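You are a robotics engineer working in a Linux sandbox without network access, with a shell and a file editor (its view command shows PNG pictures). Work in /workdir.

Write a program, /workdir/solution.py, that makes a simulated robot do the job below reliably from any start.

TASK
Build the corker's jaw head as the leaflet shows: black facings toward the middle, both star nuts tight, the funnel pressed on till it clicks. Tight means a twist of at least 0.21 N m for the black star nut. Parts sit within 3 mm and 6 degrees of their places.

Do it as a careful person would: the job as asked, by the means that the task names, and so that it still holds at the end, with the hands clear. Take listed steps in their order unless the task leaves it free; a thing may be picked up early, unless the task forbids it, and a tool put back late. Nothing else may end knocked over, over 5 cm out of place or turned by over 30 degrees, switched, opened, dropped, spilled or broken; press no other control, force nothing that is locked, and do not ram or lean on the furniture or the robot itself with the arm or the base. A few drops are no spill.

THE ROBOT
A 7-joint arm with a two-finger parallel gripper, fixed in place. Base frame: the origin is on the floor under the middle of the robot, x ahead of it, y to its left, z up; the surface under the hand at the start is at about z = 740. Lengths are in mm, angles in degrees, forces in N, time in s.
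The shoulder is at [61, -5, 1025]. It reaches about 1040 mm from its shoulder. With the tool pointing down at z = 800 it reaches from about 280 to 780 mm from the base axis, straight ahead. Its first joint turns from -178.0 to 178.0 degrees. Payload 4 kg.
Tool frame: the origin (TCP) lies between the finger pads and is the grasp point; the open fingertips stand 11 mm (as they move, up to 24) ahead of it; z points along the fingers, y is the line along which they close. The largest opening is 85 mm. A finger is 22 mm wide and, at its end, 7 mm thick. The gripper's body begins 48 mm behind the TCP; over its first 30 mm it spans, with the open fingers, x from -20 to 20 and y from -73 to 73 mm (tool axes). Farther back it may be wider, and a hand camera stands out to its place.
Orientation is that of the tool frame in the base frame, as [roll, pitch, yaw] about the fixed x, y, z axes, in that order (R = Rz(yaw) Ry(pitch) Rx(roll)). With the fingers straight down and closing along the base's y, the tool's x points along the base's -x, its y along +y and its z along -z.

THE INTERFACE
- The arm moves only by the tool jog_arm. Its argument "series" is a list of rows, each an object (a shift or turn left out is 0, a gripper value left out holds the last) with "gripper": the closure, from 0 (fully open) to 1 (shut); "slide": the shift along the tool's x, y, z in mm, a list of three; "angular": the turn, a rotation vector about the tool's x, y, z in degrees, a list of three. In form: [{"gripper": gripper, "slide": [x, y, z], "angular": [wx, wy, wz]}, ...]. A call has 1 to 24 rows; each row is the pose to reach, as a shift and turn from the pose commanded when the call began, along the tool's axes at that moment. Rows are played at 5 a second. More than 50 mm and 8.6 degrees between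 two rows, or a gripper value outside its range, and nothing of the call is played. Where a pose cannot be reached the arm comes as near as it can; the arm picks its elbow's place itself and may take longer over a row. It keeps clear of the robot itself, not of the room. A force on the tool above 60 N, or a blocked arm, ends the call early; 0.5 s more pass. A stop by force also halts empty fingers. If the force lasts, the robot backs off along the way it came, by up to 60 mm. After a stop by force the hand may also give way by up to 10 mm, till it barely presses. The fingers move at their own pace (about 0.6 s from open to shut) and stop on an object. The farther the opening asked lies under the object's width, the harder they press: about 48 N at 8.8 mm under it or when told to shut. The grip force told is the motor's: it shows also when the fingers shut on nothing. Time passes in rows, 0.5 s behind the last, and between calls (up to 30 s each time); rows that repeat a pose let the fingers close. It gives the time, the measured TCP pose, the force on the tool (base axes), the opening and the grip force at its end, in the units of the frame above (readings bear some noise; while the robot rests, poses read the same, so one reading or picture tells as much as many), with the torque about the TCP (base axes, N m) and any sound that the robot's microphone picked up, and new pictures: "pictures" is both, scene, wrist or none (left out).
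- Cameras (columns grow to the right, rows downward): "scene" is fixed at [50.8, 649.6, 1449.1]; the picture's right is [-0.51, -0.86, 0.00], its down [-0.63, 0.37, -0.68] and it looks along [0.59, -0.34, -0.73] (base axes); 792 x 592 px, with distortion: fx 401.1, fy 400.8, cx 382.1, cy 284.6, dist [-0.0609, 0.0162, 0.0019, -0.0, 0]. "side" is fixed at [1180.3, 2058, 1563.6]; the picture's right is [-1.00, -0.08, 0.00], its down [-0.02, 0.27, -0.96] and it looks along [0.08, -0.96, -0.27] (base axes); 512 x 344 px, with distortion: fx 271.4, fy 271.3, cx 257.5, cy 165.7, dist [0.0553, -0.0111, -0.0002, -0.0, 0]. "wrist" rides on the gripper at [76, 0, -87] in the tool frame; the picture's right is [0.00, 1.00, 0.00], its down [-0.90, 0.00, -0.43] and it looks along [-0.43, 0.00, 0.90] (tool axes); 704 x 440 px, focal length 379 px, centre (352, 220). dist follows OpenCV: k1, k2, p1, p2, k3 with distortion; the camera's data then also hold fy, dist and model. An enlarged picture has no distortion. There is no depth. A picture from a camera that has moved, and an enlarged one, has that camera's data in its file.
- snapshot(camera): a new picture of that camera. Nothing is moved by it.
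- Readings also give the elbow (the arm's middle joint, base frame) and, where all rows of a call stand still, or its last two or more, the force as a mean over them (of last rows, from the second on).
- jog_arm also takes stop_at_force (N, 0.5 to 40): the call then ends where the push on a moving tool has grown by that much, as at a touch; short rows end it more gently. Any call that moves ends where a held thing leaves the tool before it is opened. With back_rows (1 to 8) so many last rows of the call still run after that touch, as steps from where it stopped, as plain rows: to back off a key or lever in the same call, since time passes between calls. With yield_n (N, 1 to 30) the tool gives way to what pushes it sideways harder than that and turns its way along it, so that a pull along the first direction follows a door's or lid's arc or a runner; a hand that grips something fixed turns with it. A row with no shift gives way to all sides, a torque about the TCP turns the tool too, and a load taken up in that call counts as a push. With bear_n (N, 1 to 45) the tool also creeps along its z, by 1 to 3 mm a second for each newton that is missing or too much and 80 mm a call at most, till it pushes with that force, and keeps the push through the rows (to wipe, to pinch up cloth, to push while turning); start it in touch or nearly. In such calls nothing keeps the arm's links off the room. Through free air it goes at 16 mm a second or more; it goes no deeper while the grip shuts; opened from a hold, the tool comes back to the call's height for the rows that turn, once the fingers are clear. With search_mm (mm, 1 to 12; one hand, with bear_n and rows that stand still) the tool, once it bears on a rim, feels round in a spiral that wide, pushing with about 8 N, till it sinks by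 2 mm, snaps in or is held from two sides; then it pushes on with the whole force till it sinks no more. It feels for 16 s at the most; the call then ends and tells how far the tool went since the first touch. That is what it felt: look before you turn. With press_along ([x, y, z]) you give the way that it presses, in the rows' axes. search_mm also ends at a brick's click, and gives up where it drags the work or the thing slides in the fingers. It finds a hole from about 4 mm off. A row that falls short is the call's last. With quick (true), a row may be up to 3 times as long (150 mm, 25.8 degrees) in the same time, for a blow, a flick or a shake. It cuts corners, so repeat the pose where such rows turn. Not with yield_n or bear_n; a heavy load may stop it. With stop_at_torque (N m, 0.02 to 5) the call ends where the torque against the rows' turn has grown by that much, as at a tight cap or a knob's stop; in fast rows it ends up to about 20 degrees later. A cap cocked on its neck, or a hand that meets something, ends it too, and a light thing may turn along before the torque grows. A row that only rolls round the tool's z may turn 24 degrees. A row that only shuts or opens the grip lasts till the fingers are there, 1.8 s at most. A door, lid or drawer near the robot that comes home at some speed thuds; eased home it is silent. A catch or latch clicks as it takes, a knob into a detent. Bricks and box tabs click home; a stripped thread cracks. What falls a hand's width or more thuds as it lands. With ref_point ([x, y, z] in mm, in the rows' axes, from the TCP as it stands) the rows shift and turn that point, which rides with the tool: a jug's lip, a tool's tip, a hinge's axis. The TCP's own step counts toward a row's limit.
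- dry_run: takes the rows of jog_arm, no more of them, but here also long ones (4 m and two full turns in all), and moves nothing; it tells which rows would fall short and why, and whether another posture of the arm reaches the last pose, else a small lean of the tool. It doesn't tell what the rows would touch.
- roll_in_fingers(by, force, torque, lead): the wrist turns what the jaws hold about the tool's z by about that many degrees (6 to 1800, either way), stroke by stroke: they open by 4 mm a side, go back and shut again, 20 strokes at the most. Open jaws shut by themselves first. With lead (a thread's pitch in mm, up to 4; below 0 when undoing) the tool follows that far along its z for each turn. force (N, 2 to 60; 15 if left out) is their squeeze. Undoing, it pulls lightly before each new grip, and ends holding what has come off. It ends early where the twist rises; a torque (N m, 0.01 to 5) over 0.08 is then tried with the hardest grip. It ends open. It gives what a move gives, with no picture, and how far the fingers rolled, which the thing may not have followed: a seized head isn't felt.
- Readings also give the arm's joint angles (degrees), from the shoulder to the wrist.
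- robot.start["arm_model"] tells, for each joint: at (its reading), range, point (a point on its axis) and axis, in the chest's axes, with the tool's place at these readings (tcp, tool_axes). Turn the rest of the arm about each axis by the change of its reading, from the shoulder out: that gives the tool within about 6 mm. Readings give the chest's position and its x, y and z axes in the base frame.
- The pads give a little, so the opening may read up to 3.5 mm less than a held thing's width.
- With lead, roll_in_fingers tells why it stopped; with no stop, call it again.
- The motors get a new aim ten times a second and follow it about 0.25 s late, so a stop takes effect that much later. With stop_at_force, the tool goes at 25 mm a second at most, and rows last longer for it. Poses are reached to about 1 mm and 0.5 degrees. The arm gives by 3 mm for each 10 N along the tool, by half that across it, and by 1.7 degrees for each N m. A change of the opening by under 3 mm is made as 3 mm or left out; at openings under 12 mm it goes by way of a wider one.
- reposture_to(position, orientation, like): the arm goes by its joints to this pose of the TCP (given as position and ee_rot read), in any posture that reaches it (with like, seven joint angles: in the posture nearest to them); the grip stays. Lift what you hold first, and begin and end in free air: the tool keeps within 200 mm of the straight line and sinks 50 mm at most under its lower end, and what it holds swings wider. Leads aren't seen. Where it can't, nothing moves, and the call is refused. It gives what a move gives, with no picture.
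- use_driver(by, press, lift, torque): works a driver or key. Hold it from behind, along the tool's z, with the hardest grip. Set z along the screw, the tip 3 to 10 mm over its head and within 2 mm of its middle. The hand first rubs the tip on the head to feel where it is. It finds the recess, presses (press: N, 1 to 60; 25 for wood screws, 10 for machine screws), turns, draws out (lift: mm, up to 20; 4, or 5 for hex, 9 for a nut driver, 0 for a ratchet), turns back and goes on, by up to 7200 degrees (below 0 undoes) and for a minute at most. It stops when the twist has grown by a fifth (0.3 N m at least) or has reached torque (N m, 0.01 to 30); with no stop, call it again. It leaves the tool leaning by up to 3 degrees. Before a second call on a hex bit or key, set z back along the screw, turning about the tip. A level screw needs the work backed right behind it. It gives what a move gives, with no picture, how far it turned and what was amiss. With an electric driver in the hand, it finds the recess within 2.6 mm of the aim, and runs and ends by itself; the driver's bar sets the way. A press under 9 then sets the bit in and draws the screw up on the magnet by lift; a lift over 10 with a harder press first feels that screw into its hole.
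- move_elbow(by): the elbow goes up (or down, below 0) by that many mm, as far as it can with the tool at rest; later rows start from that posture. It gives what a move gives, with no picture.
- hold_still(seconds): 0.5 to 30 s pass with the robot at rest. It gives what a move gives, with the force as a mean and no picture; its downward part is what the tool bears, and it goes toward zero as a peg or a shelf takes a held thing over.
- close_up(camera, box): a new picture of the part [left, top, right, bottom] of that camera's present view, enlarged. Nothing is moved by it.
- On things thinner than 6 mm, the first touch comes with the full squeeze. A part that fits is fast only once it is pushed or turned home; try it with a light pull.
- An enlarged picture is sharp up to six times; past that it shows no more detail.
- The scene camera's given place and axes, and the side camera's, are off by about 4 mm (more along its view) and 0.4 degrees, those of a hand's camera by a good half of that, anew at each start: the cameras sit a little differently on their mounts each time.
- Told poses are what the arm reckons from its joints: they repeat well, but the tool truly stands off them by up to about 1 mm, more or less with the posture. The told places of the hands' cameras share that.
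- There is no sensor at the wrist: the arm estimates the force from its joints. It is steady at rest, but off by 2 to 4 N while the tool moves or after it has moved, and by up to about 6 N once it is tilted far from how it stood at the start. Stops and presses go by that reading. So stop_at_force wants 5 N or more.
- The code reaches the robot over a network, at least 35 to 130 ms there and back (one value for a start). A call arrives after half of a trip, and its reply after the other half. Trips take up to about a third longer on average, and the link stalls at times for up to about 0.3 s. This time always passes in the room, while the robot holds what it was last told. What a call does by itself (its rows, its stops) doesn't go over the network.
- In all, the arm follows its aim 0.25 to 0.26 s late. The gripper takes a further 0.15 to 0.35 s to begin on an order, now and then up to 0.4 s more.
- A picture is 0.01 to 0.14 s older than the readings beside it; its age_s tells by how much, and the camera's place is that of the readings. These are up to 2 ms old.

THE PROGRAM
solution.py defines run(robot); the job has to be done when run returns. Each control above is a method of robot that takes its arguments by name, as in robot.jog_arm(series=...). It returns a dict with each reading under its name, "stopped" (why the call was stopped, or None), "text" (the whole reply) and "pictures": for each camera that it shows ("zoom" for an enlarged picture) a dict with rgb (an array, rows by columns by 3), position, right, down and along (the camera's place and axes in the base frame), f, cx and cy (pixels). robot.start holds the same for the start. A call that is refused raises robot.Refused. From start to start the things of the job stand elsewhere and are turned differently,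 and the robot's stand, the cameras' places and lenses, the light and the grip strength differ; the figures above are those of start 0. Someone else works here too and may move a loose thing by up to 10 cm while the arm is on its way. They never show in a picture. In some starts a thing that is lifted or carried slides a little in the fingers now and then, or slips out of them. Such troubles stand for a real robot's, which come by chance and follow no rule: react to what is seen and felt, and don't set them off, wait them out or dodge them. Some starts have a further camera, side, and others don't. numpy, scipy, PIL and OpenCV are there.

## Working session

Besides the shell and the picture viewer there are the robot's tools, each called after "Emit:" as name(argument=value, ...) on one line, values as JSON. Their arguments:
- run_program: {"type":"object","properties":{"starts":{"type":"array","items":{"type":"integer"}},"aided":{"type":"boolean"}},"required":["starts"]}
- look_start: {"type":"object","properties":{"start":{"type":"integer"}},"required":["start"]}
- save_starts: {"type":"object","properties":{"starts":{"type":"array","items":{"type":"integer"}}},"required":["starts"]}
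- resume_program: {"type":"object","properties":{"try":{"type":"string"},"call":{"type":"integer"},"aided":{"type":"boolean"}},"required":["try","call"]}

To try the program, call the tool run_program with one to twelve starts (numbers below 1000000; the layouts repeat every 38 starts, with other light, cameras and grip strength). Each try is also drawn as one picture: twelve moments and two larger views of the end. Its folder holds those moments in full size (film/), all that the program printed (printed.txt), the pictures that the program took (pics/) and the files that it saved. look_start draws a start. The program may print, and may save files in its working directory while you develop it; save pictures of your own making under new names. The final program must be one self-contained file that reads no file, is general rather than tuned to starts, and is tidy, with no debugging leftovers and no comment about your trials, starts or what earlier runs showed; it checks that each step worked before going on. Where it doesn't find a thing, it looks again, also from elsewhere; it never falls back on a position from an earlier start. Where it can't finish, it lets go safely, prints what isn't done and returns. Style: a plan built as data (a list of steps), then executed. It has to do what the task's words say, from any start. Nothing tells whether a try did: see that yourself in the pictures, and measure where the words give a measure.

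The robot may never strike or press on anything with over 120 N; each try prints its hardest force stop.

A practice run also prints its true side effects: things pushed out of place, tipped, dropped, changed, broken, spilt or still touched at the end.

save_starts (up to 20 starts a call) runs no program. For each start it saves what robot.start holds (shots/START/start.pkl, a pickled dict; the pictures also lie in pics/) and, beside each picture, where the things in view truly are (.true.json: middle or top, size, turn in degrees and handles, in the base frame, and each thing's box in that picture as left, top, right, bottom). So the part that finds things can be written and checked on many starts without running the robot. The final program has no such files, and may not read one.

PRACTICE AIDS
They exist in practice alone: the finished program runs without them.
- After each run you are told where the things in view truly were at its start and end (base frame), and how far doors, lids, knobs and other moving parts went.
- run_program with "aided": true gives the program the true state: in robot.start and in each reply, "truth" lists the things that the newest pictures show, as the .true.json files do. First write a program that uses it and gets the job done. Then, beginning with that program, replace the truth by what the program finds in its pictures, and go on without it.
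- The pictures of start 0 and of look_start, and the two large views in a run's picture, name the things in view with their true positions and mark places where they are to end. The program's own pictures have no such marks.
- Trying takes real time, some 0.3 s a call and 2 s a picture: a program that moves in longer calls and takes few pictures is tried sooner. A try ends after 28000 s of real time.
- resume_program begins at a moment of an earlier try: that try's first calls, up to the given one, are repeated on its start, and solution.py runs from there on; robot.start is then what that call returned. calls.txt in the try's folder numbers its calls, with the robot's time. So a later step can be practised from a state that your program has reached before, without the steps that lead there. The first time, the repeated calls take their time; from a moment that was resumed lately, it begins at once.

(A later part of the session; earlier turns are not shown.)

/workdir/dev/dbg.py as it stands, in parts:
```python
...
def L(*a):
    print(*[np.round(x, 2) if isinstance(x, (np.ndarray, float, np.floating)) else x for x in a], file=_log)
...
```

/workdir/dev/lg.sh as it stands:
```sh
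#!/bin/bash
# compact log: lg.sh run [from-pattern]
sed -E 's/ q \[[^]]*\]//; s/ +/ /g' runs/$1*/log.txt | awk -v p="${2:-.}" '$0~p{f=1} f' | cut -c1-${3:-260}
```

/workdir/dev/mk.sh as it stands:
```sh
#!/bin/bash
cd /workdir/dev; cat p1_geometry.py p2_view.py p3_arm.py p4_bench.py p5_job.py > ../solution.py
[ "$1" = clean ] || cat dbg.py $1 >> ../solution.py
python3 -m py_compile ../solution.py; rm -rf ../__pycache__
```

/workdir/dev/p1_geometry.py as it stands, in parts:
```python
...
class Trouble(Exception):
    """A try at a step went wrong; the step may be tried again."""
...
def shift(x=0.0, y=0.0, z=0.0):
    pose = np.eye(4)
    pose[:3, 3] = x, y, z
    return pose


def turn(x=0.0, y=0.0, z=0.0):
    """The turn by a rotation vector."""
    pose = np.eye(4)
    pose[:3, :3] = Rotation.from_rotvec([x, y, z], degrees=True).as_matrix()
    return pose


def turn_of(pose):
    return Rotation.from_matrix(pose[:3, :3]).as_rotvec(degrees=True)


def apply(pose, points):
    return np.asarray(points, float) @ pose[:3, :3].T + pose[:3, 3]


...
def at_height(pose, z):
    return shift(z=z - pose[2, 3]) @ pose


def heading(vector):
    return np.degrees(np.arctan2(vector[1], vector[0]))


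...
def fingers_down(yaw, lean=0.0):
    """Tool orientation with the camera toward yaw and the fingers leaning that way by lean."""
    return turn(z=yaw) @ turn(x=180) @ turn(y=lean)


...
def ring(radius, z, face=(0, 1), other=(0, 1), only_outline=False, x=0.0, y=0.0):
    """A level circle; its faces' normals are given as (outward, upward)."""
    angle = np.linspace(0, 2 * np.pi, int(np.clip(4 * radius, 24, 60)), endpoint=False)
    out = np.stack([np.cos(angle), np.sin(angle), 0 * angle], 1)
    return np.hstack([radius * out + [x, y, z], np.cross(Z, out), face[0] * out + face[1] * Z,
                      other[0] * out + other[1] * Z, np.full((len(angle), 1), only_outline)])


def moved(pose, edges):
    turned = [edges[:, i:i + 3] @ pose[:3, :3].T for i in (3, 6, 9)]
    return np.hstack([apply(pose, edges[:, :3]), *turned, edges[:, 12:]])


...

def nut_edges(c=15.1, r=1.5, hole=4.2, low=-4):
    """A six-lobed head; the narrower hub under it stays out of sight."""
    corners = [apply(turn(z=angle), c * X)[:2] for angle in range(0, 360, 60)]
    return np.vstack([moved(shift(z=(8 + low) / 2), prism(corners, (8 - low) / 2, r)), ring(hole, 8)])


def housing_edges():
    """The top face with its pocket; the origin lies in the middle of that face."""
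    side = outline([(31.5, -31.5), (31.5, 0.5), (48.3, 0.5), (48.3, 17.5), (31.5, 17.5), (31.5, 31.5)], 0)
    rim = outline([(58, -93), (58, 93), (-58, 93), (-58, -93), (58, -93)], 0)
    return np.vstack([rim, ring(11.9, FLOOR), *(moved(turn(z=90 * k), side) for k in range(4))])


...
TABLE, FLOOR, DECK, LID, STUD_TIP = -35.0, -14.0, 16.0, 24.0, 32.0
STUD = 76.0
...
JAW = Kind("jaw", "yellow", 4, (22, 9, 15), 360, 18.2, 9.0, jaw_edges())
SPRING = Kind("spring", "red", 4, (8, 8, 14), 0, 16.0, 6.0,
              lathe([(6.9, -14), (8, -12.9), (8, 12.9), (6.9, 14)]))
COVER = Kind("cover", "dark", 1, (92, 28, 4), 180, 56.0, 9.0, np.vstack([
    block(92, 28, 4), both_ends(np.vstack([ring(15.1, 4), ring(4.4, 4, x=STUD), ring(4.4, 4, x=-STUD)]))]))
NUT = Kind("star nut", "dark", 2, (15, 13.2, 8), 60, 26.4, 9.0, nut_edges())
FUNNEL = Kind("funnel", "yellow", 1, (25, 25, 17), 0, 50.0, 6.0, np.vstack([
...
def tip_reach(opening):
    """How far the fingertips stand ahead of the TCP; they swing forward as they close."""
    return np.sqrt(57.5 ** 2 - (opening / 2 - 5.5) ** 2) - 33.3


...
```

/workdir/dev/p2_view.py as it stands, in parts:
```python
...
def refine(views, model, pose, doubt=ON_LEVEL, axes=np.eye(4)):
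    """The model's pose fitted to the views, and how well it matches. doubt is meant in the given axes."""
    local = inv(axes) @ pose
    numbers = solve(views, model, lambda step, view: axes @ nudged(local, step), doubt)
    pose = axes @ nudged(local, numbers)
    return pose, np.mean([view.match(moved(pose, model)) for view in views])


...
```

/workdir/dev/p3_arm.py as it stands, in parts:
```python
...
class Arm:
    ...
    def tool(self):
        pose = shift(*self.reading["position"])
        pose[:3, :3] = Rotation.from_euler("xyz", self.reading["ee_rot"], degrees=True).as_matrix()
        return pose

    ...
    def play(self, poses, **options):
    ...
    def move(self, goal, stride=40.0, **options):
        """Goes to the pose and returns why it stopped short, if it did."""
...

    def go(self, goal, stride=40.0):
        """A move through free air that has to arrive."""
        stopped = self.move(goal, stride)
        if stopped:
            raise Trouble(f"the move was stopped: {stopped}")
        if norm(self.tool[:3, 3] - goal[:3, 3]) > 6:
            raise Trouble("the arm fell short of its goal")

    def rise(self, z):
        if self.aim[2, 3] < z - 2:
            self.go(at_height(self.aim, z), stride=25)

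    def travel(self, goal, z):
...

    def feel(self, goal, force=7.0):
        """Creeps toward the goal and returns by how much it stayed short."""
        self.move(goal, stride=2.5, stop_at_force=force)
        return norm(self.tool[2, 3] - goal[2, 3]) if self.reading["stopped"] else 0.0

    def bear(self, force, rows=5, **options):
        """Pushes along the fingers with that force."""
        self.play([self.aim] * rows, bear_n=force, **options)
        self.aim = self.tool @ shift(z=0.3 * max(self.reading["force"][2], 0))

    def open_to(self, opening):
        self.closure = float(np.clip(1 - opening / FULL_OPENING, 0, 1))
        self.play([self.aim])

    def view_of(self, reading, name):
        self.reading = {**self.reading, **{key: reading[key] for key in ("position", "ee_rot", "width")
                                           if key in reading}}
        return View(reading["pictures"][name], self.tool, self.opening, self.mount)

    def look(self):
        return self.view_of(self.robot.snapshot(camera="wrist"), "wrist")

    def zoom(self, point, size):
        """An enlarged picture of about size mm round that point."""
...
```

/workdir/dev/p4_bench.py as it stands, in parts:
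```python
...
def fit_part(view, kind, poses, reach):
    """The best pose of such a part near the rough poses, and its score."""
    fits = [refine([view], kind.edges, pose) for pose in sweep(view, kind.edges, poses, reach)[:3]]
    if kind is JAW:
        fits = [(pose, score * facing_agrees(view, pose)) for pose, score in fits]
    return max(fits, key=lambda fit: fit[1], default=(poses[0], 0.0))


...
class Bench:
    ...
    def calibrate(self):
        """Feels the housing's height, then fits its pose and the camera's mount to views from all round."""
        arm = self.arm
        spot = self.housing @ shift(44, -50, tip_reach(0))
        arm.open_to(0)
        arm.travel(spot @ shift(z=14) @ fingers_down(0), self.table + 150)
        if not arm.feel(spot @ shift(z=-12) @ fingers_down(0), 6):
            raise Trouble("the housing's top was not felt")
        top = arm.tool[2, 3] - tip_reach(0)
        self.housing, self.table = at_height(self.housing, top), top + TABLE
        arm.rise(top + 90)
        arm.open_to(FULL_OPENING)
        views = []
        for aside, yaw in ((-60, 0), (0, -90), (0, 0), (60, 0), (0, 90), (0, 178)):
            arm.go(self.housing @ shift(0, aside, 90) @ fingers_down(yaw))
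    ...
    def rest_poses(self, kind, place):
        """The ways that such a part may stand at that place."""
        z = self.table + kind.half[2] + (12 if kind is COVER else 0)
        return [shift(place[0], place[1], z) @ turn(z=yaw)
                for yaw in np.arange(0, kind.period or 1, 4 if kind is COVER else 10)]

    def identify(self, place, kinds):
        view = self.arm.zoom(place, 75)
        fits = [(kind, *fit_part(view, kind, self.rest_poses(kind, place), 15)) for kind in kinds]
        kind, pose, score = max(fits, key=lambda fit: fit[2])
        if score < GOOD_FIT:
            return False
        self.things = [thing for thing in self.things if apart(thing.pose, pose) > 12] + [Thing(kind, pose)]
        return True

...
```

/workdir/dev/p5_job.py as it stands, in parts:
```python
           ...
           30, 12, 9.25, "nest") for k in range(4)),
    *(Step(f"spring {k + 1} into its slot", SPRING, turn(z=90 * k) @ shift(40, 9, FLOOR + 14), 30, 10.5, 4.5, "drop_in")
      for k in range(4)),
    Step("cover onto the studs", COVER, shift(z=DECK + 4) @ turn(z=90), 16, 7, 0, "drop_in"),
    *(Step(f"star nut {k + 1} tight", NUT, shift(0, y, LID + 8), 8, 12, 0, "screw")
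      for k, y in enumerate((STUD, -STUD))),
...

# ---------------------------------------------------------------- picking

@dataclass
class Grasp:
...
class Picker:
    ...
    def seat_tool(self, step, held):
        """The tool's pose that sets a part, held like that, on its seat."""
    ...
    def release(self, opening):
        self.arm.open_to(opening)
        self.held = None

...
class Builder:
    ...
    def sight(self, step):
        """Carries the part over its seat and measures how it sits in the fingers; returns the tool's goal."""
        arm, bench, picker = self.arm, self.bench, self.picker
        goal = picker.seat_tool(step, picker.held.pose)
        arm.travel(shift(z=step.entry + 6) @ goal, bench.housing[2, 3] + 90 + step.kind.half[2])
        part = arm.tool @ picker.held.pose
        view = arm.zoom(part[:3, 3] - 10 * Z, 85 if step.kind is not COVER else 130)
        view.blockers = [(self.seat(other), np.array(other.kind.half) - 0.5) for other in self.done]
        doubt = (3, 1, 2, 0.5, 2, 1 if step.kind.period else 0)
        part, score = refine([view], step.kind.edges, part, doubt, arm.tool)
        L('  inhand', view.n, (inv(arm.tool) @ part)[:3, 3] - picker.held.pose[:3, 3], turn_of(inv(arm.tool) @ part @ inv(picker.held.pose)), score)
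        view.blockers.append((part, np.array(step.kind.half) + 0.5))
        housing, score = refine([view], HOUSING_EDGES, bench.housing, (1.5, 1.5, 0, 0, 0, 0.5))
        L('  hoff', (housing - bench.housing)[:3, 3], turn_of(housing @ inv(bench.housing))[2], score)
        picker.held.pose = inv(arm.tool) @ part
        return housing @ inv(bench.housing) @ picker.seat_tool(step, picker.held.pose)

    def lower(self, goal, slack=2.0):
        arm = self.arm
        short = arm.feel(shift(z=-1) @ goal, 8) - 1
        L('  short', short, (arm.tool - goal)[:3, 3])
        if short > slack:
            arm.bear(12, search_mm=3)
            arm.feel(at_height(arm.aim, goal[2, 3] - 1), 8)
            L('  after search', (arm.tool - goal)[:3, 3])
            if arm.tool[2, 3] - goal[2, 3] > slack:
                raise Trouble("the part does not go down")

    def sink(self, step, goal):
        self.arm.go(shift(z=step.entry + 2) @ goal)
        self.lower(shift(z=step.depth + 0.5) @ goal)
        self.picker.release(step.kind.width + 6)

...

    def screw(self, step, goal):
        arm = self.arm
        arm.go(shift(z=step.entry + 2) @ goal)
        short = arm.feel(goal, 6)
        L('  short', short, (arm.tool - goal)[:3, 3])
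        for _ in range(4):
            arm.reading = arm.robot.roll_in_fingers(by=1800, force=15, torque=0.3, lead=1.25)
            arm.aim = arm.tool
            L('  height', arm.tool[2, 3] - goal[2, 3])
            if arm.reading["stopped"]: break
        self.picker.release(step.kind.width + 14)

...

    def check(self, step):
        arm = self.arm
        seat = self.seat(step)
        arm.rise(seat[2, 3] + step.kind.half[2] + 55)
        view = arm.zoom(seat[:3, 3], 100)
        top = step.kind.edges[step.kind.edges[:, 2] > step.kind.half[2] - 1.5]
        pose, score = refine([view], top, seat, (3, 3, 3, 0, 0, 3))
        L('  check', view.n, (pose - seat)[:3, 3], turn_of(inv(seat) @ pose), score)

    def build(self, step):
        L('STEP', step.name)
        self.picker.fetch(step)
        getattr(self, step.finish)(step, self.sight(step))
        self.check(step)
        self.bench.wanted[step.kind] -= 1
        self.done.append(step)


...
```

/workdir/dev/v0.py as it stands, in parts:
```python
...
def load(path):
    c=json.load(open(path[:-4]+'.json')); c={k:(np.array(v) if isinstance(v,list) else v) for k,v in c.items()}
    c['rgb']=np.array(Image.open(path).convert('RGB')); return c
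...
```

```bash
cd /workdir/dev; python3 - <<'E'
s=open('p1_geometry.py').read()
s=s.replace("def nut_edges(c=15.1, r=1.5, hole=4.2, low=-4):","def nut_edges(c=15.1, r=1.3, hole=4.2, low=-3.6):")
open('p1_geometry.py','w').write(s)
s=open('p5_job.py').read()
a=s.index('    def sink('); b=s.index('    def screw(')
s=s[:a]+'''    def press(self, point, force):
        """Presses there with the shut fingertips and returns how far over the point they end."""
        arm = self.arm
        goal = shift(*point + tip_reach(0) * Z) @ fingers_down(heading(arm.aim[:, 0]))
        arm.rise(goal[2, 3] + 20)
        arm.open_to(0)
        arm.go(shift(z=20) @ goal)
        arm.feel(goal, 6)
        arm.bear(force, rows=8)
        return arm.tool[2, 3] - goal[2, 3]

    def sink(self, step, goal):
        self.arm.go(shift(z=step.entry + 2) @ goal)
        self.lower(shift(z=step.depth + 1.5) @ goal, slack=2.5)
        self.picker.release(step.kind.width + 6)
        L('  pressed', self.press(apply(self.seat(step), 6 * Z), 40))
        self.arm.rise(self.arm.aim[2, 3] + 30)
        self.arm.open_to(40)

    def nest(self, step, goal):
        """A jaw passes its neighbours with room to spare, closes up to them and slides down along them."""
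        arm, seat = self.arm, self.seat(step)
        others = [apply(inv(seat), self.seat(other)[:3, 3]) for other in self.done if other.kind is JAW]
        ahead = any(x > 20 and y > -30 for x, y, _ in others)
        beside = any(x < 0 and y < -20 for x, y, _ in others)

        def off(x, y, z):
            return seat @ shift(x, y, z) @ inv(seat) @ goal

        wide = (-2 if ahead else 1.5, 2 if beside else -1.5)
        close = np.array([0.4 if ahead else 1.5, -0.4 if beside else -1.5])
        arm.go(off(*wide, step.entry + 2))
        if arm.feel(off(*wide, 17), 7) > 2:
            raise Trouble("the jaw lands on another")
        for more in (0, 0.7, 1.4):
            arm.go(off(*close + more * np.array([1, -1]), 17))
            short = arm.feel(off(*close + more * np.array([1, -1]), 10), 7)
            L('  short', short, apply(inv(seat), (arm.tool @ inv(goal) @ seat)[:3, 3]))
            if short < 2:
                break
        else:
            raise Trouble("the jaw stays on the pocket's rim")
        arm.go(off(-0.3, 0.3, 10))
        short = arm.feel(off(-0.3, 0.3, -0.5), 12)
        L('  short', short, apply(inv(seat), (arm.tool @ inv(goal) @ seat)[:3, 3]))
        self.picker.release(step.kind.width + 5)

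    def drop_in(self, step, goal):
        self.arm.go(shift(z=step.entry + 2) @ goal)
        self.lower(goal)
        self.picker.release(step.kind.width + 5)

'''+s[b:]
s=s.replace("NUT, shift(0, y, LID + 8), 8, 12, 0","NUT, shift(0, y, LID + 8), 8, 11, 0")
s=s.replace('''        picker.held.pose = inv(arm.tool) @ part
        return housing @ inv(bench.housing) @ picker.seat_tool(step, picker.held.pose)''','''        picker.held.pose, bench.housing = inv(arm.tool) @ part, housing
        return picker.seat_tool(step, picker.held.pose)''')
open('p5_job.py','w').write(s)
E
./mk.sh
```

```text
(no output)
```

Emit:
run_program(starts=[0])

```text
start 0: the program ran to its end; ended at 90 s after 76 calls; force stops 0; side effects: none; picture: runs/011_start0/film.png
truly, at the start (base frame, mm): outlet bush middle [704.0, 241.0, 746.0], turned 126.0 degrees; brass corker jaw middle [503.0, 332.0, 755.0], turned 124.0 degrees; red jaw spring middle [735.0, -326.0, 754.0], turned 149.0 degrees; brass corker jaw middle [395.0, 180.0, 755.0], turned -136.0 degrees; red jaw spring middle [722.0, -198.0, 754.0], turned 32.0 degrees; brass corker jaw middle [433.0, 107.0, 755.0], turned 76.0 degrees; red jaw spring middle [599.0, -175.0, 754.0], turned -77.0 degrees; brass corker jaw middle [684.0, 340.0, 755.0], turned 39.0 degrees; red jaw spring middle [479.0, 39.0, 754.0], turned 42.0 degrees; jaw cover middle [658.0, -251.0, 756.0], turned -90.0 degrees; black star nut middle [420.0, 17.0, 748.0], turned 64.0 degrees; black star nut middle [397.0, -156.0, 748.0], turned -119.0 degrees; cork guide funnel middle [719.0, 97.0, 757.0], turned -28.0 degrees; jaw housing middle [570.0, 0.0, 776.0], turned -90.0 degrees; plate rest middle [658.0, -251.0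, 746.0], turned -90.0 degrees; leaflet middle [890.0, 30.0, 873.0], turned -93.0 degrees
truly, at the end (base frame, mm): outlet bush middle [571.0, 0.0, 755.0], turned 103.0 degrees; brass corker jaw middle [503.0, 332.0, 755.0], turned 124.0 degrees; red jaw spring middle [735.0, -326.0, 754.0], turned 149.0 degrees; brass corker jaw middle [395.0, 180.0, 755.0], turned -136.0 degrees; red jaw spring middle [722.0, -198.0, 754.0], turned 32.0 degrees; brass corker jaw middle [433.0, 107.0, 755.0], turned 76.0 degrees; red jaw spring middle [599.0, -175.0, 754.0], turned -77.0 degrees; brass corker jaw middle [684.0, 340.0, 755.0], turned 39.0 degrees; red jaw spring middle [479.0, 39.0, 754.0], turned 42.0 degrees; jaw cover middle [658.0, -251.0, 756.0], turned -90.0 degrees; black star nut middle [420.0, 17.0, 748.0], turned 64.0 degrees; black star nut middle [397.0, -156.0, 748.0], turned -119.0 degrees; cork guide funnel middle [719.0, 97.0, 757.0], turned -28.0 degrees; jaw housing middle [570.0, 0.0, 776.0], turned -90.0 degrees; plate rest middle [658.0, -251.0, 746.0], turned -90.0 degrees; leaflet middle [890.0, 30.0, 873.0], turned -93.0 degrees
outlet bush into the bore the arm fell short of its goal
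```

```bash
cd /workdir; dev/lg.sh 011 inhand 330
```

```text
 inhand 66 [-0.72 -0.73 1.28] [0.02 0.99 0. ] 0.99
 housing 66 [569.39 0.43 774.86 0.09 0. ] 0.86
 hoff [0.06 0.44 0. ] 0.07 0.86
 . 67 jog_ 1 [570.9, -0.3, 793.5] [179.9, 1.1, 0.0] F [-0.7, 2.2, -0.8] T 0.06 w 22.3 37.4 
 . 68 jog_ 4 {'stop_at_force': 8} [570.9, -0.1, 789.1] [179.8, 1.0, 0.0] F [-1.3, 2.0, 0.7] T 0.02 w 22.3 37.5 stopped in row 4: the force on the tool changed by as much as was asked; the commanded pose now lies on the row's line, as far along as the tool got
 short 2.24 [-0.01 0.14 2.24]
 . 69 jog_ 1 [570.9, -0.2, 789.1] [179.8, 1.0, 0.0] F [-1.6, 1.5, 0.7] T 0.02 w 29.2 0.1 mean force: [-1.55, 1.6, 0.69]
 . 70 jog_ 1 [570.6, 0.1, 804.0] [179.9, 1.0, 0.0] F [-0.6, 1.8, 0.1] T -0.12 w 29.2 0.1 
 . 71 jog_ 1 [570.9, 0.1, 804.2] [179.8, 1.0, 0.0] F [-0.5, 1.8, -0.2] T -0.14 w 0.0 34.6 mean force: [-0.36, 1.85, -0.16]
 . 72 jog_ 1 [569.3, 0.7, 804.5] [-180.0, 0.3, 0.0] F [0.5, 1.6, -0.7] T -0.19 w 0.0 35.0 
 . 73 jog_ 8 {'stop_at_force': 6} [569.6, 0.6, 795.0] [180.0, 0.4, 0.0] F [-0.7, 2.0, -0.7] T -0.06 w 0.0 35.7 stopped in row 7: the force on the tool changed by as much as was asked; the commanded pose now lies on the row's line, as far along as the tool got
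 . 74 jog_ 8 {'bear_n': 40} [569.8, 1.1, 784.4] [-180.0, 0.2, 0.0] F [-13.4, 1.5, 37.0] T 0.0 w 0.0 37.9 mean force: [-10.18, 1.52, 27.15]
 pressed -0.4
 . 75 jog_ 2 [569.3, -0.0, 794.3] [-179.8, -0.2, 0.5] F [0.6, 1.4, 0.4] T 0.01 w 0.0 35.4 
 . 76 jog_ 7 [569.2, -0.2, 948.7] [-179.8, -0.2, 0.5] F [-1.4, 1.8, -0.2] T -0.1 w 0.0 35.2 
pics 36 cpu 5.81
```

```bash
cd /workdir/dev; python3 - <<'E'
s=open('p3_arm.py').read()
a=s.index('    def go('); b=s.index('    def rise(')
s=s[:a]+'''    def go(self, goal, stride=40.0):
        """A move through free air that has to arrive."""
        for _ in range(2):
            stopped = self.move(goal, stride)
            if stopped:
                raise Trouble(f"the move was stopped: {stopped}")
            if norm(self.tool[:3, 3] - goal[:3, 3]) < 3:
                return
        if norm(self.tool[:3, 3] - goal[:3, 3]) > 6:
            raise Trouble("the arm fell short of its goal")

'''+s[b:]
a=s.index('    def bear('); b=s.index('    def open_to(')
s=s[:a]+'''    def bear(self, force, rows=5, **options):
        """Pushes along the fingers with that force, eases off again and returns the reading under load."""
        self.play([self.aim] * rows, bear_n=force, **options)
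        loaded = self.reading
        self.ease()
        return loaded

    def ease(self):
        """Draws the commanded pose back until the tool barely presses."""
        for _ in range(5):
            push = self.reading["force"][2]
            if push < 3:
                break
            self.aim = self.tool
            self.play([shift(z=0.35 * push) @ self.aim])
        self.aim = self.tool

'''+s[b:]
open('p3_arm.py','w').write(s)
s=open('p5_job.py').read()
s=s.replace('''        arm.bear(force, rows=8)
        return arm.tool[2, 3] - goal[2, 3]''','''        return arm.bear(force, rows=8)["position"][2] - goal[2, 3]''')
s=s.replace('''        part, score = refine([view], step.kind.edges, part, doubt, arm.tool)
''','''        slid, score = refine([view], step.kind.edges, part, doubt, arm.tool)
        L('  free', view.n, (inv(arm.tool) @ slid)[:3, 3] - picker.held.pose[:3, 3], turn_of(inv(arm.tool) @ slid @ inv(picker.held.pose)), score)
        if abs(slid[2, 3] - part[2, 3]) > 2 or norm(turn_of(slid @ inv(part))) > 2.5:
            part = slid
        else:
            part, score = refine([view], step.kind.edges, part, (3, 1, 0, 0, 0, doubt[5]), arm.tool)
''')
open('p5_job.py','w').write(s)
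E
./mk.sh
```

```text
(no output)
```

Emit:
run_program(starts=[0])

```text
start 0: the program ran to its end; ended at 390 s after 282 calls; force stops 0; side effects: jaw nut0 is still touched; picture: runs/012_start0/film.png
truly, at the start (base frame, mm): outlet bush middle [704.0, 241.0, 746.0], turned 126.0 degrees; brass corker jaw middle [503.0, 332.0, 755.0], turned 124.0 degrees; red jaw spring middle [735.0, -326.0, 754.0], turned 149.0 degrees; brass corker jaw middle [395.0, 180.0, 755.0], turned -136.0 degrees; red jaw spring middle [722.0, -198.0, 754.0], turned 32.0 degrees; brass corker jaw middle [433.0, 107.0, 755.0], turned 76.0 degrees; red jaw spring middle [599.0, -175.0, 754.0], turned -77.0 degrees; brass corker jaw middle [684.0, 340.0, 755.0], turned 39.0 degrees; red jaw spring middle [479.0, 39.0, 754.0], turned 42.0 degrees; jaw cover middle [658.0, -251.0, 756.0], turned -90.0 degrees; black star nut middle [420.0, 17.0, 748.0], turned 64.0 degrees; black star nut middle [397.0, -156.0, 748.0], turned -119.0 degrees; cork guide funnel middle [719.0, 97.0, 757.0], turned -28.0 degrees; jaw housing middle [570.0, 0.0, 776.0], turned -90.0 degrees; plate rest middle [658.0, -251.0, 746.0], turned -90.0 degrees; leaflet middle [890.0, 30.0, 873.0], turned -93.0 degrees
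truly, at the end (base frame, mm): brass corker jaw middle [547.0, -9.0, 776.0], turned 90.0 degrees; brass corker jaw middle [592.0, 10.0, 776.0], turned -90.0 degrees; red jaw spring middle [530.0, -9.0, 775.0], turned 126.0 degrees; brass corker jaw middle [560.0, 22.0, 776.0], turned 0.0 degrees; brass corker jaw middle [579.0, -22.0, 776.0], turned 180.0 degrees; jaw cover middle [569.0, 0.0, 795.0], turned -90.0 degrees; black star nut middle [419.0, 17.0, 930.0], turned 64.0 degrees; black star nut middle [397.0, -156.0, 748.0], turned -119.0 degrees; cork guide funnel middle [719.0, 97.0, 757.0], turned -28.0 degrees; jaw housing middle [569.0, 0.0, 776.0], turned -90.0 degrees; plate rest middle [658.0, -251.0, 746.0], turned -90.0 degrees
star nut 1 tight the star nut is not well gripped
```

```bash
cd /workdir; dev/lg.sh 012 STEP 200 | grep -vE '^ \. [0-9]+ jog_ [0-9]+ \[|^ housing' | sed -E 's/stopped in row.*/STOP/; s/T -?[0-9.]+ //' | cut -c1-170; dev/lg.sh 012 'STEP star' 200 | tail -5
```

```text
STEP outlet bush into the bore
 fit 56 outlet bush [703.12 240.97 745.86 -15.7 0. ] 0.96
 . 58 jog_ 15 {'stop_at_force': 10} [702.8, 240.4, 769.5] [179.9, -0.1, 21.6] F [-1.6, 0.6, -0.8] w 45.4 0.0 
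 free 64 [-0.46 0.14 0.78] [ 0.05 1.12 -0. ] 1.0
 inhand 64 [-0.03 0.13 -0. ] [ 0. 0. -0.] 0.96
 hoff [0.12 0.03 0. ] 0.05 0.87
 . 66 jog_ 4 {'stop_at_force': 8} [569.9, 1.0, 791.7] [-179.7, -0.4, 0.3] F [-0.1, 1.4, 0.9] w 22.0 37.4 STOP
 short 4.9 [0.93 0.96 4.9 ]
 . 67 jog_ 5 {'bear_n': 12, 'search_mm': 3} [569.9, 0.9, 786.6] [-179.8, -0.5, -0.8] F [-2.1, 6.5, 6.7] w 22.0 38.1 mean force: [-2.06, 1.39, 7.89] | the tool went since 
 . 69 jog_ 1 {'stop_at_force': 8} [569.9, 0.8, 786.6] [-179.7, -0.5, -0.7] F [-1.0, 6.6, 2.9] w 22.0 37.9 
 after search [ 0.93 0.76 -0.2 ]
 . 75 jog_ 9 {'stop_at_force': 6} [569.2, -0.0, 792.8] [179.7, 0.2, -0.6] F [-1.1, -1.0, 0.4] w 0.0 34.8 STOP
 . 76 jog_ 8 {'bear_n': 40} [569.6, -0.5, 784.8] [179.6, 0.0, -0.6] F [-12.5, 1.8, 36.9] w 0.0 38.0 mean force: [-10.0, 0.1, 28.54]
 pressed 0.0
 check 82 [-0.5 0.56 -2.23] [ 0. 0. -0.] 0.95
STEP jaw 1 into the pocket
 fit 86 jaw [ 394.06 180.48 754.86 -136.07 0. ] 0.94
 . 88 jog_ 11 {'stop_at_force': 10} [387.3, 174.2, 782.3] [-179.8, 0.0, 43.8] F [-0.9, 1.7, -0.1] w 40.0 0.0 
 free 94 [ 0.1 -0.06 0.01] [0.57 0.04 0.45] 0.98
 inhand 94 [0.13 0.06 0. ] [-0. -0. 0.15] 0.98
 hoff [-0.24 0.64 0. ] 0.12 0.98
 . 96 jog_ 6 {'stop_at_force': 7} [590.0, -0.6, 820.4] [-179.8, 0.0, 90.1] F [0.6, 1.0, -1.6] w 18.0 35.4 
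 . 98 jog_ 3 {'stop_at_force': 7} [590.5, -0.4, 812.8] [-179.8, 0.0, 90.1] F [-2.0, 1.9, -2.3] w 18.0 35.8 
 short 0.0 [ 0.71 -1.03 9.6 ]
 . 100 jog_ 5 {'stop_at_force': 12} [592.6, 0.4, 803.0] [179.9, -0.1, 90.5] F [-1.7, -1.9, -1.7] w 18.0 35.2 
 short 0.0 [-0.13 1.15 -0.18]
 check 103 [ 0.44 0.03 -0.17] [ 0. 0. -0.12] 1.0
STEP jaw 2 into the pocket
 fit 107 jaw [432.61 107.35 754.86 76.21 0. ] 0.98
 . 109 jog_ 11 {'stop_at_force': 10} [434.9, 117.0, 781.8] [179.9, 0.1, 76.2] F [0.3, 0.6, -0.3] w 40.3 0.1 
 free 115 [-0.09 -0.15 -0.5 ] [ 0.18 -0.8 0.11] 0.98
 inhand 115 [-0.45 -0.11 -0. ] [-0. -0. 0.01] 1.0
 hoff [ 0.27 -0.08 0. ] 0.05 0.71
 . 117 jog_ 6 {'stop_at_force': 7} [568.8, 20.8, 820.0] [-180.0, 0.3, 0.3] F [-1.1, 0.4, -1.7] w 18.0 40.4 
 . 119 jog_ 3 {'stop_at_force': 7} [571.1, 21.3, 813.0] [-180.0, 0.3, 0.3] F [-0.8, 2.7, -2.7] w 18.0 41.0 
 short 0.0 [ 0.51 -1.33 10.14]
 . 121 jog_ 5 {'stop_at_force': 12} [570.3, 23.2, 802.9] [179.9, 0.1, 0.3] F [-0.8, 0.8, -0.1] w 18.0 41.1 
 short 0.0 [-0.19 0.52 0. ]
 check 124 [-0.66 0.03 -0.17] [0. 0. 0.23] 0.97
STEP jaw 3 into the pocket
 fit 128 jaw [501.94 331.63 754.86 124.18 0. ] 1.0
 . 130 jog_ 11 {'stop_at_force': 10} [497.5, 339.4, 782.7] [179.9, 0.1, 124.1] F [-1.1, 0.3, 1.2] w 40.3 0.1 
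 free 136 [-0.26 -0.69 -0.14] [ 0.23 -0.33 -0.03] 0.99
 inhand 136 [-0.38 -0.64 0. ] [ 0. 0. -0.15] 1.0
 hoff [ 0. -0.07 0. ] -0.08 0.58
 . 138 jog_ 7 {'stop_at_force': 7} [549.1, -1.8, 820.1] [-179.9, 0.1, 90.1] F [0.7, 1.7, -0.4] w 18.0 41.0 
 . 140 jog_ 3 {'stop_at_force': 7} [549.8, 1.0, 813.6] [-180.0, 0.1, 90.1] F [-0.8, 0.9, -0.8] w 18.0 40.9 
 short 0.0 [ 0.43 -1.87 10. ]
 . 142 jog_ 5 {'stop_at_force': 12} [547.8, 0.5, 803.6] [179.9, 0.1, 89.7] F [-0.6, 0.5, -0.1] w 18.0 41.1 
 short 0.0 [-0.06 0.15 0. ]
 check 145 [0.11 1.19 1.35] [ 0. 0. -0.53] 0.98
STEP jaw 4 into the pocket
 fit 149 jaw [682.74 339.79 754.86 38.7 0. ] 0.97
 . 151 jog_ 11 {'stop_at_force': 10} [690.0, 345.0, 781.4] [179.9, 0.2, 38.9] F [-0.1, 2.1, 1.0] w 40.3 0.1 
 free 157 [ 1.74 0.06 -0.53] [-0.07 -0.31 -0.15] 0.99
 inhand 157 [ 1.42 0.06 -0. ] [-0. 0. -0.16] 0.99
 hoff [-0.23 0.28 0. ] 0.01 0.46
 . 159 jog_ 6 {'stop_at_force': 7} [572.9, -23.6, 819.3] [179.7, 0.4, -179.8] F [1.1, 1.2, -1.7] w 18.0 41.6 
 . 161 jog_ 3 {'stop_at_force': 7} [571.0, -21.1, 812.4] [179.7, 0.4, -179.8] F [0.4, 1.7, 0.1] w 18.0 41.0 
 short 0.0 [-0.04 -0.67 9.62]
 . 163 jog_ 5 {'stop_at_force': 12} [571.3, -21.5, 802.8] [-179.9, 0.1, -179.8] F [-1.8, 0.1, -1.0] w 18.0 41.5 
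 short 0.0 [-0.2 -0.08 -0.02]
 check 166 [-0.41 -0.41 1.39] [0. 0. 0.18] 1.0
STEP spring 1 into its slot
 fit 170 spring [478.13 39.5 753.86 0.84 0. ] 1.0
 . 172 jog_ 11 {'stop_at_force': 10} [482.7, 39.5, 781.4] [179.8, 0.2, 0.3] F [-0.5, 1.4, -0.1] w 38.5 0.3 
 free 178 [ 0.45 0.26 -1.39] [0.14 1.06 0. ] 1.0
 inhand 178 [-0.14 0.2 0. ] [-0. 0. 0.] 0.88
 hoff [ 0.21 -0.55 0. ] 0.0 0.46
 . 180 jog_ 14 {'stop_at_force': 8} [614.0, 9.8, 802.4] [179.8, 0.2, 0.3] F [-1.5, 2.4, 2.0] w 15.8 24.1 
 short -1.0 [-0.08 0.24 -0.1 ]
 check 183 [1.07 0.13 0.63] [0. 0. 0.] 1.0
STEP spring 2 into its slot
 fit 187 spring [ 598.11 -174.3 753.86 -4.72 0. ] 1.0
 . 189 jog_ 11 {'stop_at_force': 10} [593.9, -172.9, 781.3] [-179.9, 0.1, -21.3] F [-1.4, 0.5, 0.9] w 38.2 0.1 
 free 195 [0.6 0.84 0.12] [0.13 0.84 0. ] 0.95
 inhand 195 [0.68 0.84 0. ] [-0. -0. 0.] 0.95
 hoff [ 0.43 -0.6 0. ] 0.15 0.22
 . 197 jog_ 14 {'stop_at_force': 8} [561.5, 44.9, 802.5] [-180.0, -0.5, -89.6] F [-0.8, 0.3, 2.5] w 15.8 24.5 
 short -1.0 [-0.01 0.17 0. ]
 check 200 [0.44 0.26 0.19] [0. 0. 0.] 1.0
STEP spring 3 into its slot
 fit 204 spring [ 721.6 -198.42 753.86 -1.27 0. ] 1.0
 . 206 jog_ 11 {'stop_at_force': 10} [721.7, -194.2, 781.2] [179.8, 0.0, -94.0] F [-2.1, 1.7, -0.8] w 37.4 0.1 
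 free 212 [-0.81 -0.21 0.21] [ 0.2 0.26 -0. ] 1.0
 inhand 212 [-0.67 -0.23 0. ] [ 0. -0. -0.] 1.0
 hoff [0.12 0.31 0. ] -0.14 0.17
 . 214 jog_ 14 {'stop_at_force': 8} [526.9, -9.1, 802.5] [180.0, -0.1, 0.4] F [-1.9, 2.2, 1.9] w 15.8 25.1 
 short -1.0 [ 0.48 0.39 -0.1 ]
 check 217 [0.47 0.39 0.63] [0. 0. 0.] 1.0
STEP spring 4 into its slot
 fit 221 spring [ 734.1 -325.96 753.86 -5.47 0. ] 1.0
 . 223 jog_ 15 {'stop_at_force': 10} [732.3, -324.8, 773.3] [179.9, -4.9, -29.8] F [-0.7, 1.0, 0.2] w 37.4 0.0 
 . 229 jog_ 6 {'stop_at_force': 6} [609.4, -380.8, 773.5] [180.0, -4.9, -38.4] F [-1.3, 1.6, 2.6] w 15.8 24.9 
 fit 235 spring [ 611.03 -382.53 753.86 -8.93 0. ] 1.0
 . 237 jog_ 11 {'stop_at_force': 10} [607.1, -379.9, 781.5] [179.9, -0.1, -38.0] F [-0.5, 1.0, -0.2] w 37.4 0.0 
 free 243 [-0.12 -0.77 0.44] [-0.09 0.91 -0. ] 0.98
 inhand 243 [ 0.19 -0.77 0. ] [-0. -0. -0.] 0.95
 hoff [-0.24 0.55 0. ] -0.05 0.24
 . 245 jog_ 14 {'stop_at_force': 8} [579.9, -44.4, 802.5] [179.9, -0.1, 90.1] F [-1.1, 1.1, 2.9] w 15.8 25.3 
 short -1.0 [ 0.26 0.09 -0. ]
 check 248 [0.48 0.92 1.25] [0. 0. 0.] 1.0
STEP cover onto the studs
 fit 252 cover [ 657.43 -250.45 755.86 24.29 0. ] 0.41
 fit 256 cover [ 657.31 -250.57 755.86 90.37 0. ] 0.94
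 fit 256 star nut [ 656.05 -250.89 747.86 28.97 0. ] 0.45
 fit 259 cover [ 657.6 -250.48 755.86 90.2 0. ] 0.94
 . 261 jog_ 11 {'stop_at_force': 10} [657.6, -250.9, 772.2] [179.8, -0.2, -89.7] F [-0.3, 0.5, -0.6] w 78.1 0.1 
 free 267 [ 0.13 0.86 -0.39] [-0.05 0.48 -0.22] 1.0
 inhand 267 [-0.17 0.84 0. ] [ 0. 0. -0.36] 0.91
 hoff [0.07 0.21 0. ] 0.01 0.23
 . 269 jog_ 8 {'stop_at_force': 8} [570.5, -0.1, 814.8] [179.7, -0.5, -89.8] F [-2.5, 0.8, -1.7] w 56.2 39.5 STOP
 short 3.4 [-0.27 -0.1 3.4 ]
 . 270 jog_ 5 {'bear_n': 12, 'search_mm': 3} [568.7, -0.6, 811.7] [-179.8, 0.0, -90.0] F [-0.8, 2.8, 0.6] w 56.2 39.5 mean force: [-2.26, 0.13, 5.72] | the tool went sinc
 . 271 jog_ 1 {'stop_at_force': 8} [568.9, -0.6, 811.7] [-179.8, 0.0, -90.0] F [-1.3, 1.5, 1.9] w 56.2 39.3 
 after search [-1.87 -0.6 0.3 ]
 check 274 [-1.97 -0.71 0.58] [0. 0. 0.02] 0.95
STEP star nut 1 tight
 fit 278 star nut [418.6 16.57 747.86 3.27 0. ] 0.99
 . 280 jog_ 16 {'stop_at_force': 10} [418.6, 16.6, 768.6] [180.0, 0.2, 3.3] F [-1.5, 0.9, -1.7] w 48.2 0.1 
pics 67 cpu 7.87
 . 279 jog_ 1 [418.3, 17.0, 807.0] [180.0, 0.2, 3.3] F [-0.5, 0.2, 0.6] T -0.03 w 48.2 0.0 
 . 280 jog_ 16 {'stop_at_force': 10} [418.6, 16.6, 768.6] [180.0, 0.2, 3.3] F [-1.5, 0.9, -1.7] T 0.08 w 48.2 0.1 
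 . 281 jog_ 1 [418.7, 16.6, 768.7] [180.0, 0.2, 3.3] F [-1.7, 1.0, -1.9] T 0.05 w 29.5 47.7 mean force: [-1.7, 1.03, -1.69]
 . 282 jog_ 8 [418.3, 17.0, 950.5] [180.0, 0.1, 3.3] F [1.3, 2.6, -0.3] T -0.13 w 29.5 47.9 
pics 67 cpu 7.87
```

```bash
cd /workdir/dev; sed -i 's/NUT = Kind("star nut", "dark", 2, (15, 13.2, 8), 60, 26.4, 9.0/NUT = Kind("star nut", "dark", 2, (15, 15, 8), 60, 30.0, 9.0/' p1_geometry.py; ./mk.sh; grep -n 'fit.*cover' ../runs/012_start0/log.txt
```

```text
27:  fit 32 cover [ 401.5  -151.46  755.86   52.03    0.  ] 0.26
29:  fit 33 cover [422.01  17.66 755.86  11.85   0.  ] 0.29
42:  fit 45 cover [ 656.9  -250.56  755.86   20.45    0.  ] 0.58
45:  fit 46 cover [ 656.73 -168.51  755.86   89.92    0.  ] 0.25
305:  fit 252 cover [ 657.43 -250.45  755.86   24.29    0.  ] 0.41
308:  fit 256 cover [ 657.31 -250.57  755.86   90.37    0.  ] 0.94
312:  fit 259 cover [ 657.6  -250.48  755.86   90.2     0.  ] 0.94
```

Emit:
run_program(starts=[0])

```text
start 0: the program ran to its end; ended at 277 s after 199 calls; force stops 0; side effects: jaw spring2 is still touched; picture: runs/013_start0/film.png
truly, at the start (base frame, mm): outlet bush middle [704.0, 241.0, 746.0], turned 126.0 degrees; brass corker jaw middle [503.0, 332.0, 755.0], turned 124.0 degrees; red jaw spring middle [735.0, -326.0, 754.0], turned 149.0 degrees; brass corker jaw middle [395.0, 180.0, 755.0], turned -136.0 degrees; red jaw spring middle [722.0, -198.0, 754.0], turned 32.0 degrees; brass corker jaw middle [433.0, 107.0, 755.0], turned 76.0 degrees; red jaw spring middle [599.0, -175.0, 754.0], turned -77.0 degrees; brass corker jaw middle [684.0, 340.0, 755.0], turned 39.0 degrees; red jaw spring middle [479.0, 39.0, 754.0], turned 42.0 degrees; jaw cover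 middle [658.0, -251.0, 756.0], turned -90.0 degrees; black star nut middle [420.0, 17.0, 748.0], turned 64.0 degrees; black star nut middle [397.0, -156.0, 748.0], turned -119.0 degrees; cork guide funnel middle [719.0, 97.0, 757.0], turned -28.0 degrees; jaw housing middle [570.0, 0.0, 776.0], turned -90.0 degrees; plate rest middle [658.0, -251.0, 746.0], turned -90.0 degrees; leaflet middle [890.0, 30.0, 873.0], turned -93.0 degrees
truly, at the end (base frame, mm): outlet bush middle [570.0, 1.0, 755.0], turned 105.0 degrees; brass corker jaw middle [547.0, -9.0, 776.0], turned 90.0 degrees; red jaw spring middle [735.0, -326.0, 754.0], turned 149.0 degrees; brass corker jaw middle [592.0, 10.0, 776.0], turned -90.0 degrees; red jaw spring middle [722.0, -198.0, 754.0], turned 32.0 degrees; brass corker jaw middle [560.0, 22.0, 776.0], turned 0.0 degrees; red jaw spring middle [559.0, 40.0, 926.0], turned -161.0 degrees; brass corker jaw middle [579.0, -22.0, 776.0], turned -180.0 degrees; red jaw spring middle [610.0, 10.0, 775.0], turned 41.0 degrees; jaw cover middle [658.0, -251.0, 756.0], turned -90.0 degrees; black star nut middle [420.0, 17.0, 748.0], turned 64.0 degrees; black star nut middle [397.0, -156.0, 748.0], turned -119.0 degrees; cork guide funnel middle [719.0, 97.0, 757.0], turned -28.0 degrees; jaw housing middle [569.0, 1.0, 776.0], turned -90.0 degrees; leaflet middle [890.0, 30.0, 873.0], turned -93.0 degrees; plate rest middle [658.0, -251.0, 746.0], turned -90.0 degrees
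spring 2 into its slot the part does not go down
```

```bash
cd /workdir; dev/lg.sh 013 'STEP spring 2' 400 | tail -16; dev/lg.sh 013 'STEP' | grep -E 'check|STEP'; ls runs/013_start0/pics/*.png | tail -2
```

```text
 . 190 jog_ 3 [593.3, -173.3, 842.0] [-180.0, 0.1, -9.9] F [-1.8, 3.1, -1.1] T 0.04 w 15.8 24.1 
 . 191 jog_ 2 [593.7, -173.4, 878.7] [-180.0, 0.1, -9.9] F [-0.8, -0.1, 0.1] T 0.0 w 15.8 24.2 
 . 192 jog_ 11 [559.3, 46.2, 879.5] [-180.0, -0.3, -89.8] F [0.4, 1.4, -0.6] T 0.02 w 15.8 24.0 
 . 193 jog_ 2 [559.2, 45.2, 838.9] [180.0, 0.1, -90.2] F [-1.9, 1.3, 0.4] T 0.0 w 15.8 24.1 
 free 194 [ 1.02 0.54 -0.23] [0.07 0.27 0. ] 1.0
 inhand 194 [ 0.88 0.53 -0. ] [-0. -0. 0.] 1.0
 housing 194 [569.17 -0.47 774.96 0.18 0. ] 0.21
 hoff [ 0.46 -0.76 0. ] 0.14 0.21
 . 195 jog_ 1 [560.5, 44.7, 834.8] [-180.0, 0.1, -89.6] F [-0.8, 2.0, -1.0] T -0.14 w 15.8 24.2 
 . 196 jog_ 14 {'stop_at_force': 8} [560.9, 44.7, 832.6] [-180.0, 0.1, -89.6] F [-0.6, 0.5, -0.6] T -0.08 w 15.8 25.0 stopped in row 4: the force on the tool changed by as much as was asked; the commanded pose now lies on the row's line, as far along as the tool got
 short 29.7 [ 0.34 -0.6 29.7 ]
 . 197 jog_ 5 {'bear_n': 12, 'search_mm': 3} [558.5, 49.9, 827.1] [-179.4, -0.1, -89.9] F [-0.6, 1.4, 0.0] T 0.06 w 15.8 24.6 mean force: [-0.88, 2.62, 7.41] | the tool went since the first touch: [-2.5, 4.7, -5.1] | stopped in row 5: it sank and bears again, or is held from two sides; the commanded pose is now the measured one
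 . 198 jog_ 11 {'stop_at_force': 8} [558.9, 52.1, 824.2] [-179.4, 0.0, -89.9] F [-2.2, 4.3, 0.5] T -0.03 w 15.8 24.2 stopped in row 5: the force on the tool changed by as much as was asked; the commanded pose now lies on the row's line, as far along as the tool got
 after search [-1.66 6.8 21.3 ]
 . 199 jog_ 6 [558.6, 50.0, 949.9] [-179.4, -0.1, -89.9] F [-1.4, 2.5, 0.4] T 0.1 w 15.8 24.1 
pics 51 cpu 6.62
STEP outlet bush into the bore
 check 81 [-1.51 0.93 -2.32] [ 0. 0. -0.] 0.93
STEP jaw 1 into the pocket
 check 102 [ 0.02 -0.22 -0.22] [0. 0. 0.17] 1.0
STEP jaw 2 into the pocket
 check 123 [ 0.12 -0.16 0.12] [0. 0. 0.1] 0.95
STEP jaw 3 into the pocket
 check 144 [0. 0.98 1.59] [ 0. 0. -0.06] 1.0
STEP jaw 4 into the pocket
 check 165 [-0.33 -0.17 1.08] [0. 0. 0.04] 0.98
STEP spring 1 into its slot
 check 182 [1.01 0.21 0.85] [0. 0. 0.] 1.0
STEP spring 2 into its slot
runs/013_start0/pics/214_zoom.png
runs/013_start0/pics/223_zoom.png
```

```bash
cd /workdir/dev; python3 - <<'E'
s=open('p3_arm.py').read()
a=s.index('    def feel('); b=s.index('    def bear(')
s=s[:a]+'''    def feel(self, goal, force=7.0, stride=2.5):
        """Creeps down toward the goal until it meets that force, and returns by how much it stayed short."""
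        self.move(goal, stride, stop_at_force=force)
        return self.tool[2, 3] - goal[2, 3]

'''+s[b:]
open('p3_arm.py','w').write(s)
s=open('p4_bench.py').read()
s=s.replace("if not arm.feel(spot @ shift(z=-12) @ fingers_down(0), 6):","if arm.feel(spot @ shift(z=-12) @ fingers_down(0), 6) < 2:")
s=s.replace('''        kind, pose, score = max(fits, key=lambda fit: fit[2])
''','''        kind, pose, score = max(fits, key=lambda fit: fit[2])
        if kind is COVER and score > 0.35:
            pose, score = fit_part(self.arm.zoom(place, 190), kind, self.rest_poses(kind, pose[:3, 3]), 4)
''')
open('p4_bench.py','w').write(s)
s=open('p1_geometry.py').read()
s=s.replace("0, 16.0, 6.0,","0, 16.0, 9.0,")
s=s.replace('''    return np.vstack([rim, ring(11.9, FLOOR), *(moved(turn(z=90 * k), side) for k in range(4))])''','''    collars = [ring(11, DECK, y=y) for y in (STUD, -STUD)]
    return np.vstack([rim, ring(11.9, FLOOR), *collars, *(moved(turn(z=90 * k), side) for k in range(4))])''')
open('p1_geometry.py','w').write(s)
s=open('p5_job.py').read()
a=s.index('    def lower('); b=s.index('    def press(')
s=s[:a]+'''    def aim(self, step, x, y, z):
        """The tool's pose that holds the part this far off its seat, in the seat's axes."""
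        seat = self.seat(step)
        return seat @ shift(x, y, z) @ inv(seat) @ self.picker.seat_tool(step, self.picker.held.pose)

    def enter(self, step, rim, aims, depth=3.5):
        """Taps the part down at one aim after the other until it passes the rim at that height."""
        for x, y in aims:
            self.arm.go(self.aim(step, x, y, rim + 2.5))
            short = self.arm.feel(self.aim(step, x, y, rim - depth), 6, stride=1.2)
            L('  tap', x, y, short, self.off(step))
            if short < depth - 2:
                return
            self.arm.rise(self.arm.aim[2, 3] + 2.5)
        raise Trouble(f"the {step.kind.name} does not find its way in")

    def off(self, step):
        return apply(inv(self.seat(step)), (self.arm.tool @ self.picker.held.pose)[:3, 3])

    def bed(self, step, x=0.0, y=0.0):
        """Slides the entered part down onto its seat and lets go."""
        short = self.arm.feel(self.aim(step, x, y, -0.7), 18)
        L('  bed', short, self.off(step))
        if short > 2.5:
            raise Trouble(f"the {step.kind.name} sticks on its way down")
        self.picker.release(step.kind.width + 5)

'''+s[b:]
a=s.index('    def sink('); b=s.index('    def check(')
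s=s[:a]+'''    def sink(self, step):
        self.enter(step, step.entry, AROUND)
        self.arm.feel(at_height(self.arm.aim, self.aim(step, 0, 0, step.depth + 1)[2, 3]), 15)
        self.picker.release(step.kind.width + 6)
        L('  pressed', self.press(apply(self.seat(step), 6 * Z), 40))
        self.arm.rise(self.arm.aim[2, 3] + 30)
        self.arm.open_to(40)

    def pass_jaws(self, step, x, y):
        self.arm.go(self.aim(step, x, y, step.entry + 2))
        if self.arm.feel(self.aim(step, x, y, 2.5 - FLOOR), 7) > 2:
            raise Trouble(f"the {step.kind.name} lands on a jaw")

    def nest(self, step):
        """A jaw passes its neighbours with room to spare, closes up to them and slides down along them."""
        others = [apply(inv(self.seat(step)), self.seat(other)[:3, 3]) for other in self.done if other.kind is JAW]
        ahead = any(x > 20 and y > -30 for x, y, _ in others)
        beside = any(x < 0 and y < -20 for x, y, _ in others)
        self.pass_jaws(step, -2 if ahead else 1.5, 2 if beside else -1.5)
        self.enter(step, -FLOOR, [(0.4 + more if ahead else 1.5 + more, -0.4 - more if beside else -1.5 - more)
                                  for more in (0, 0.5, 1, 1.5)])
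        self.arm.go(self.aim(step, -0.3, 0.3, 10))
        self.bed(step, -0.3, 0.3)

    def slot(self, step):
        self.pass_jaws(step, 2, 0)
        self.enter(step, -FLOOR, AROUND * [0.6, 1] - [0.4, 0])
        self.bed(step)

    def lay(self, step):
        self.enter(step, step.entry, AROUND, depth=4.5)
        self.bed(step)

    def screw(self, step):
        arm = self.arm
        arm.go(self.aim(step, 0, 0, step.entry + 2))
        short = arm.feel(self.aim(step, 0, 0, 0), 6, stride=1.2)
        L('  short', short, self.off(step))
        for _ in range(4):
            arm.reading = arm.robot.roll_in_fingers(by=1800, force=15, torque=0.3, lead=1.25)
            arm.aim = arm.tool
            L('  height', self.off(step))
            if arm.reading["stopped"]: break
        self.picker.release(step.kind.width + 14)

    def snap(self, step):
        arm = self.arm
        arm.go(self.aim(step, 0, 0, step.entry + 4))
        short = arm.feel(self.aim(step, 0, 0, -3), 6)
        L('  short', short, self.off(step))
        arm.bear(30, rows=10)
        L('  height', self.off(step))
        self.picker.release(step.kind.width + 14)

'''+s[b:]
s=s.replace('''        getattr(self, step.finish)(step, self.sight(step))''','''        self.sight(step)
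        getattr(self, step.finish)(step)''')
s=s.replace('''        return picker.seat_tool(step, picker.held.pose)

    def aim''','''
    def aim''')
s=s.replace('10.5, 4.5, "drop_in")','10.5, 4.5, "slot")').replace('16, 7, 0, "drop_in")','16, 7, 0, "lay")')
s=s.replace('''

# ---------------------------------------------------------------- picking''','''
# Where a part is tried, one place after the other, when it lands on a rim.
AROUND = np.array([(0, 0)] * 2 + [apply(turn(z=angle), radius * Y)[:2] for radius, angles in (
    (0.7, (0, 180, 90, 270)), (1.2, (0, 180, 60, 240, 120, 300))) for angle in angles])


# ---------------------------------------------------------------- picking''')
open('p5_job.py','w').write(s)
E
./mk.sh
cat > ev.sh <<'E'
#!/bin/bash
# events of a run without the plain moves
/workdir/dev/lg.sh $1 "${2:-STEP}" 420 | grep -vE '^ \. [0-9]+ jog_ [0-9]+ (\[|\{.stop_at_force)|^ housing' | sed -E 's/T -?[0-9.]+ //'
E
chmod +x ev.sh
```

```text
(no output)
```

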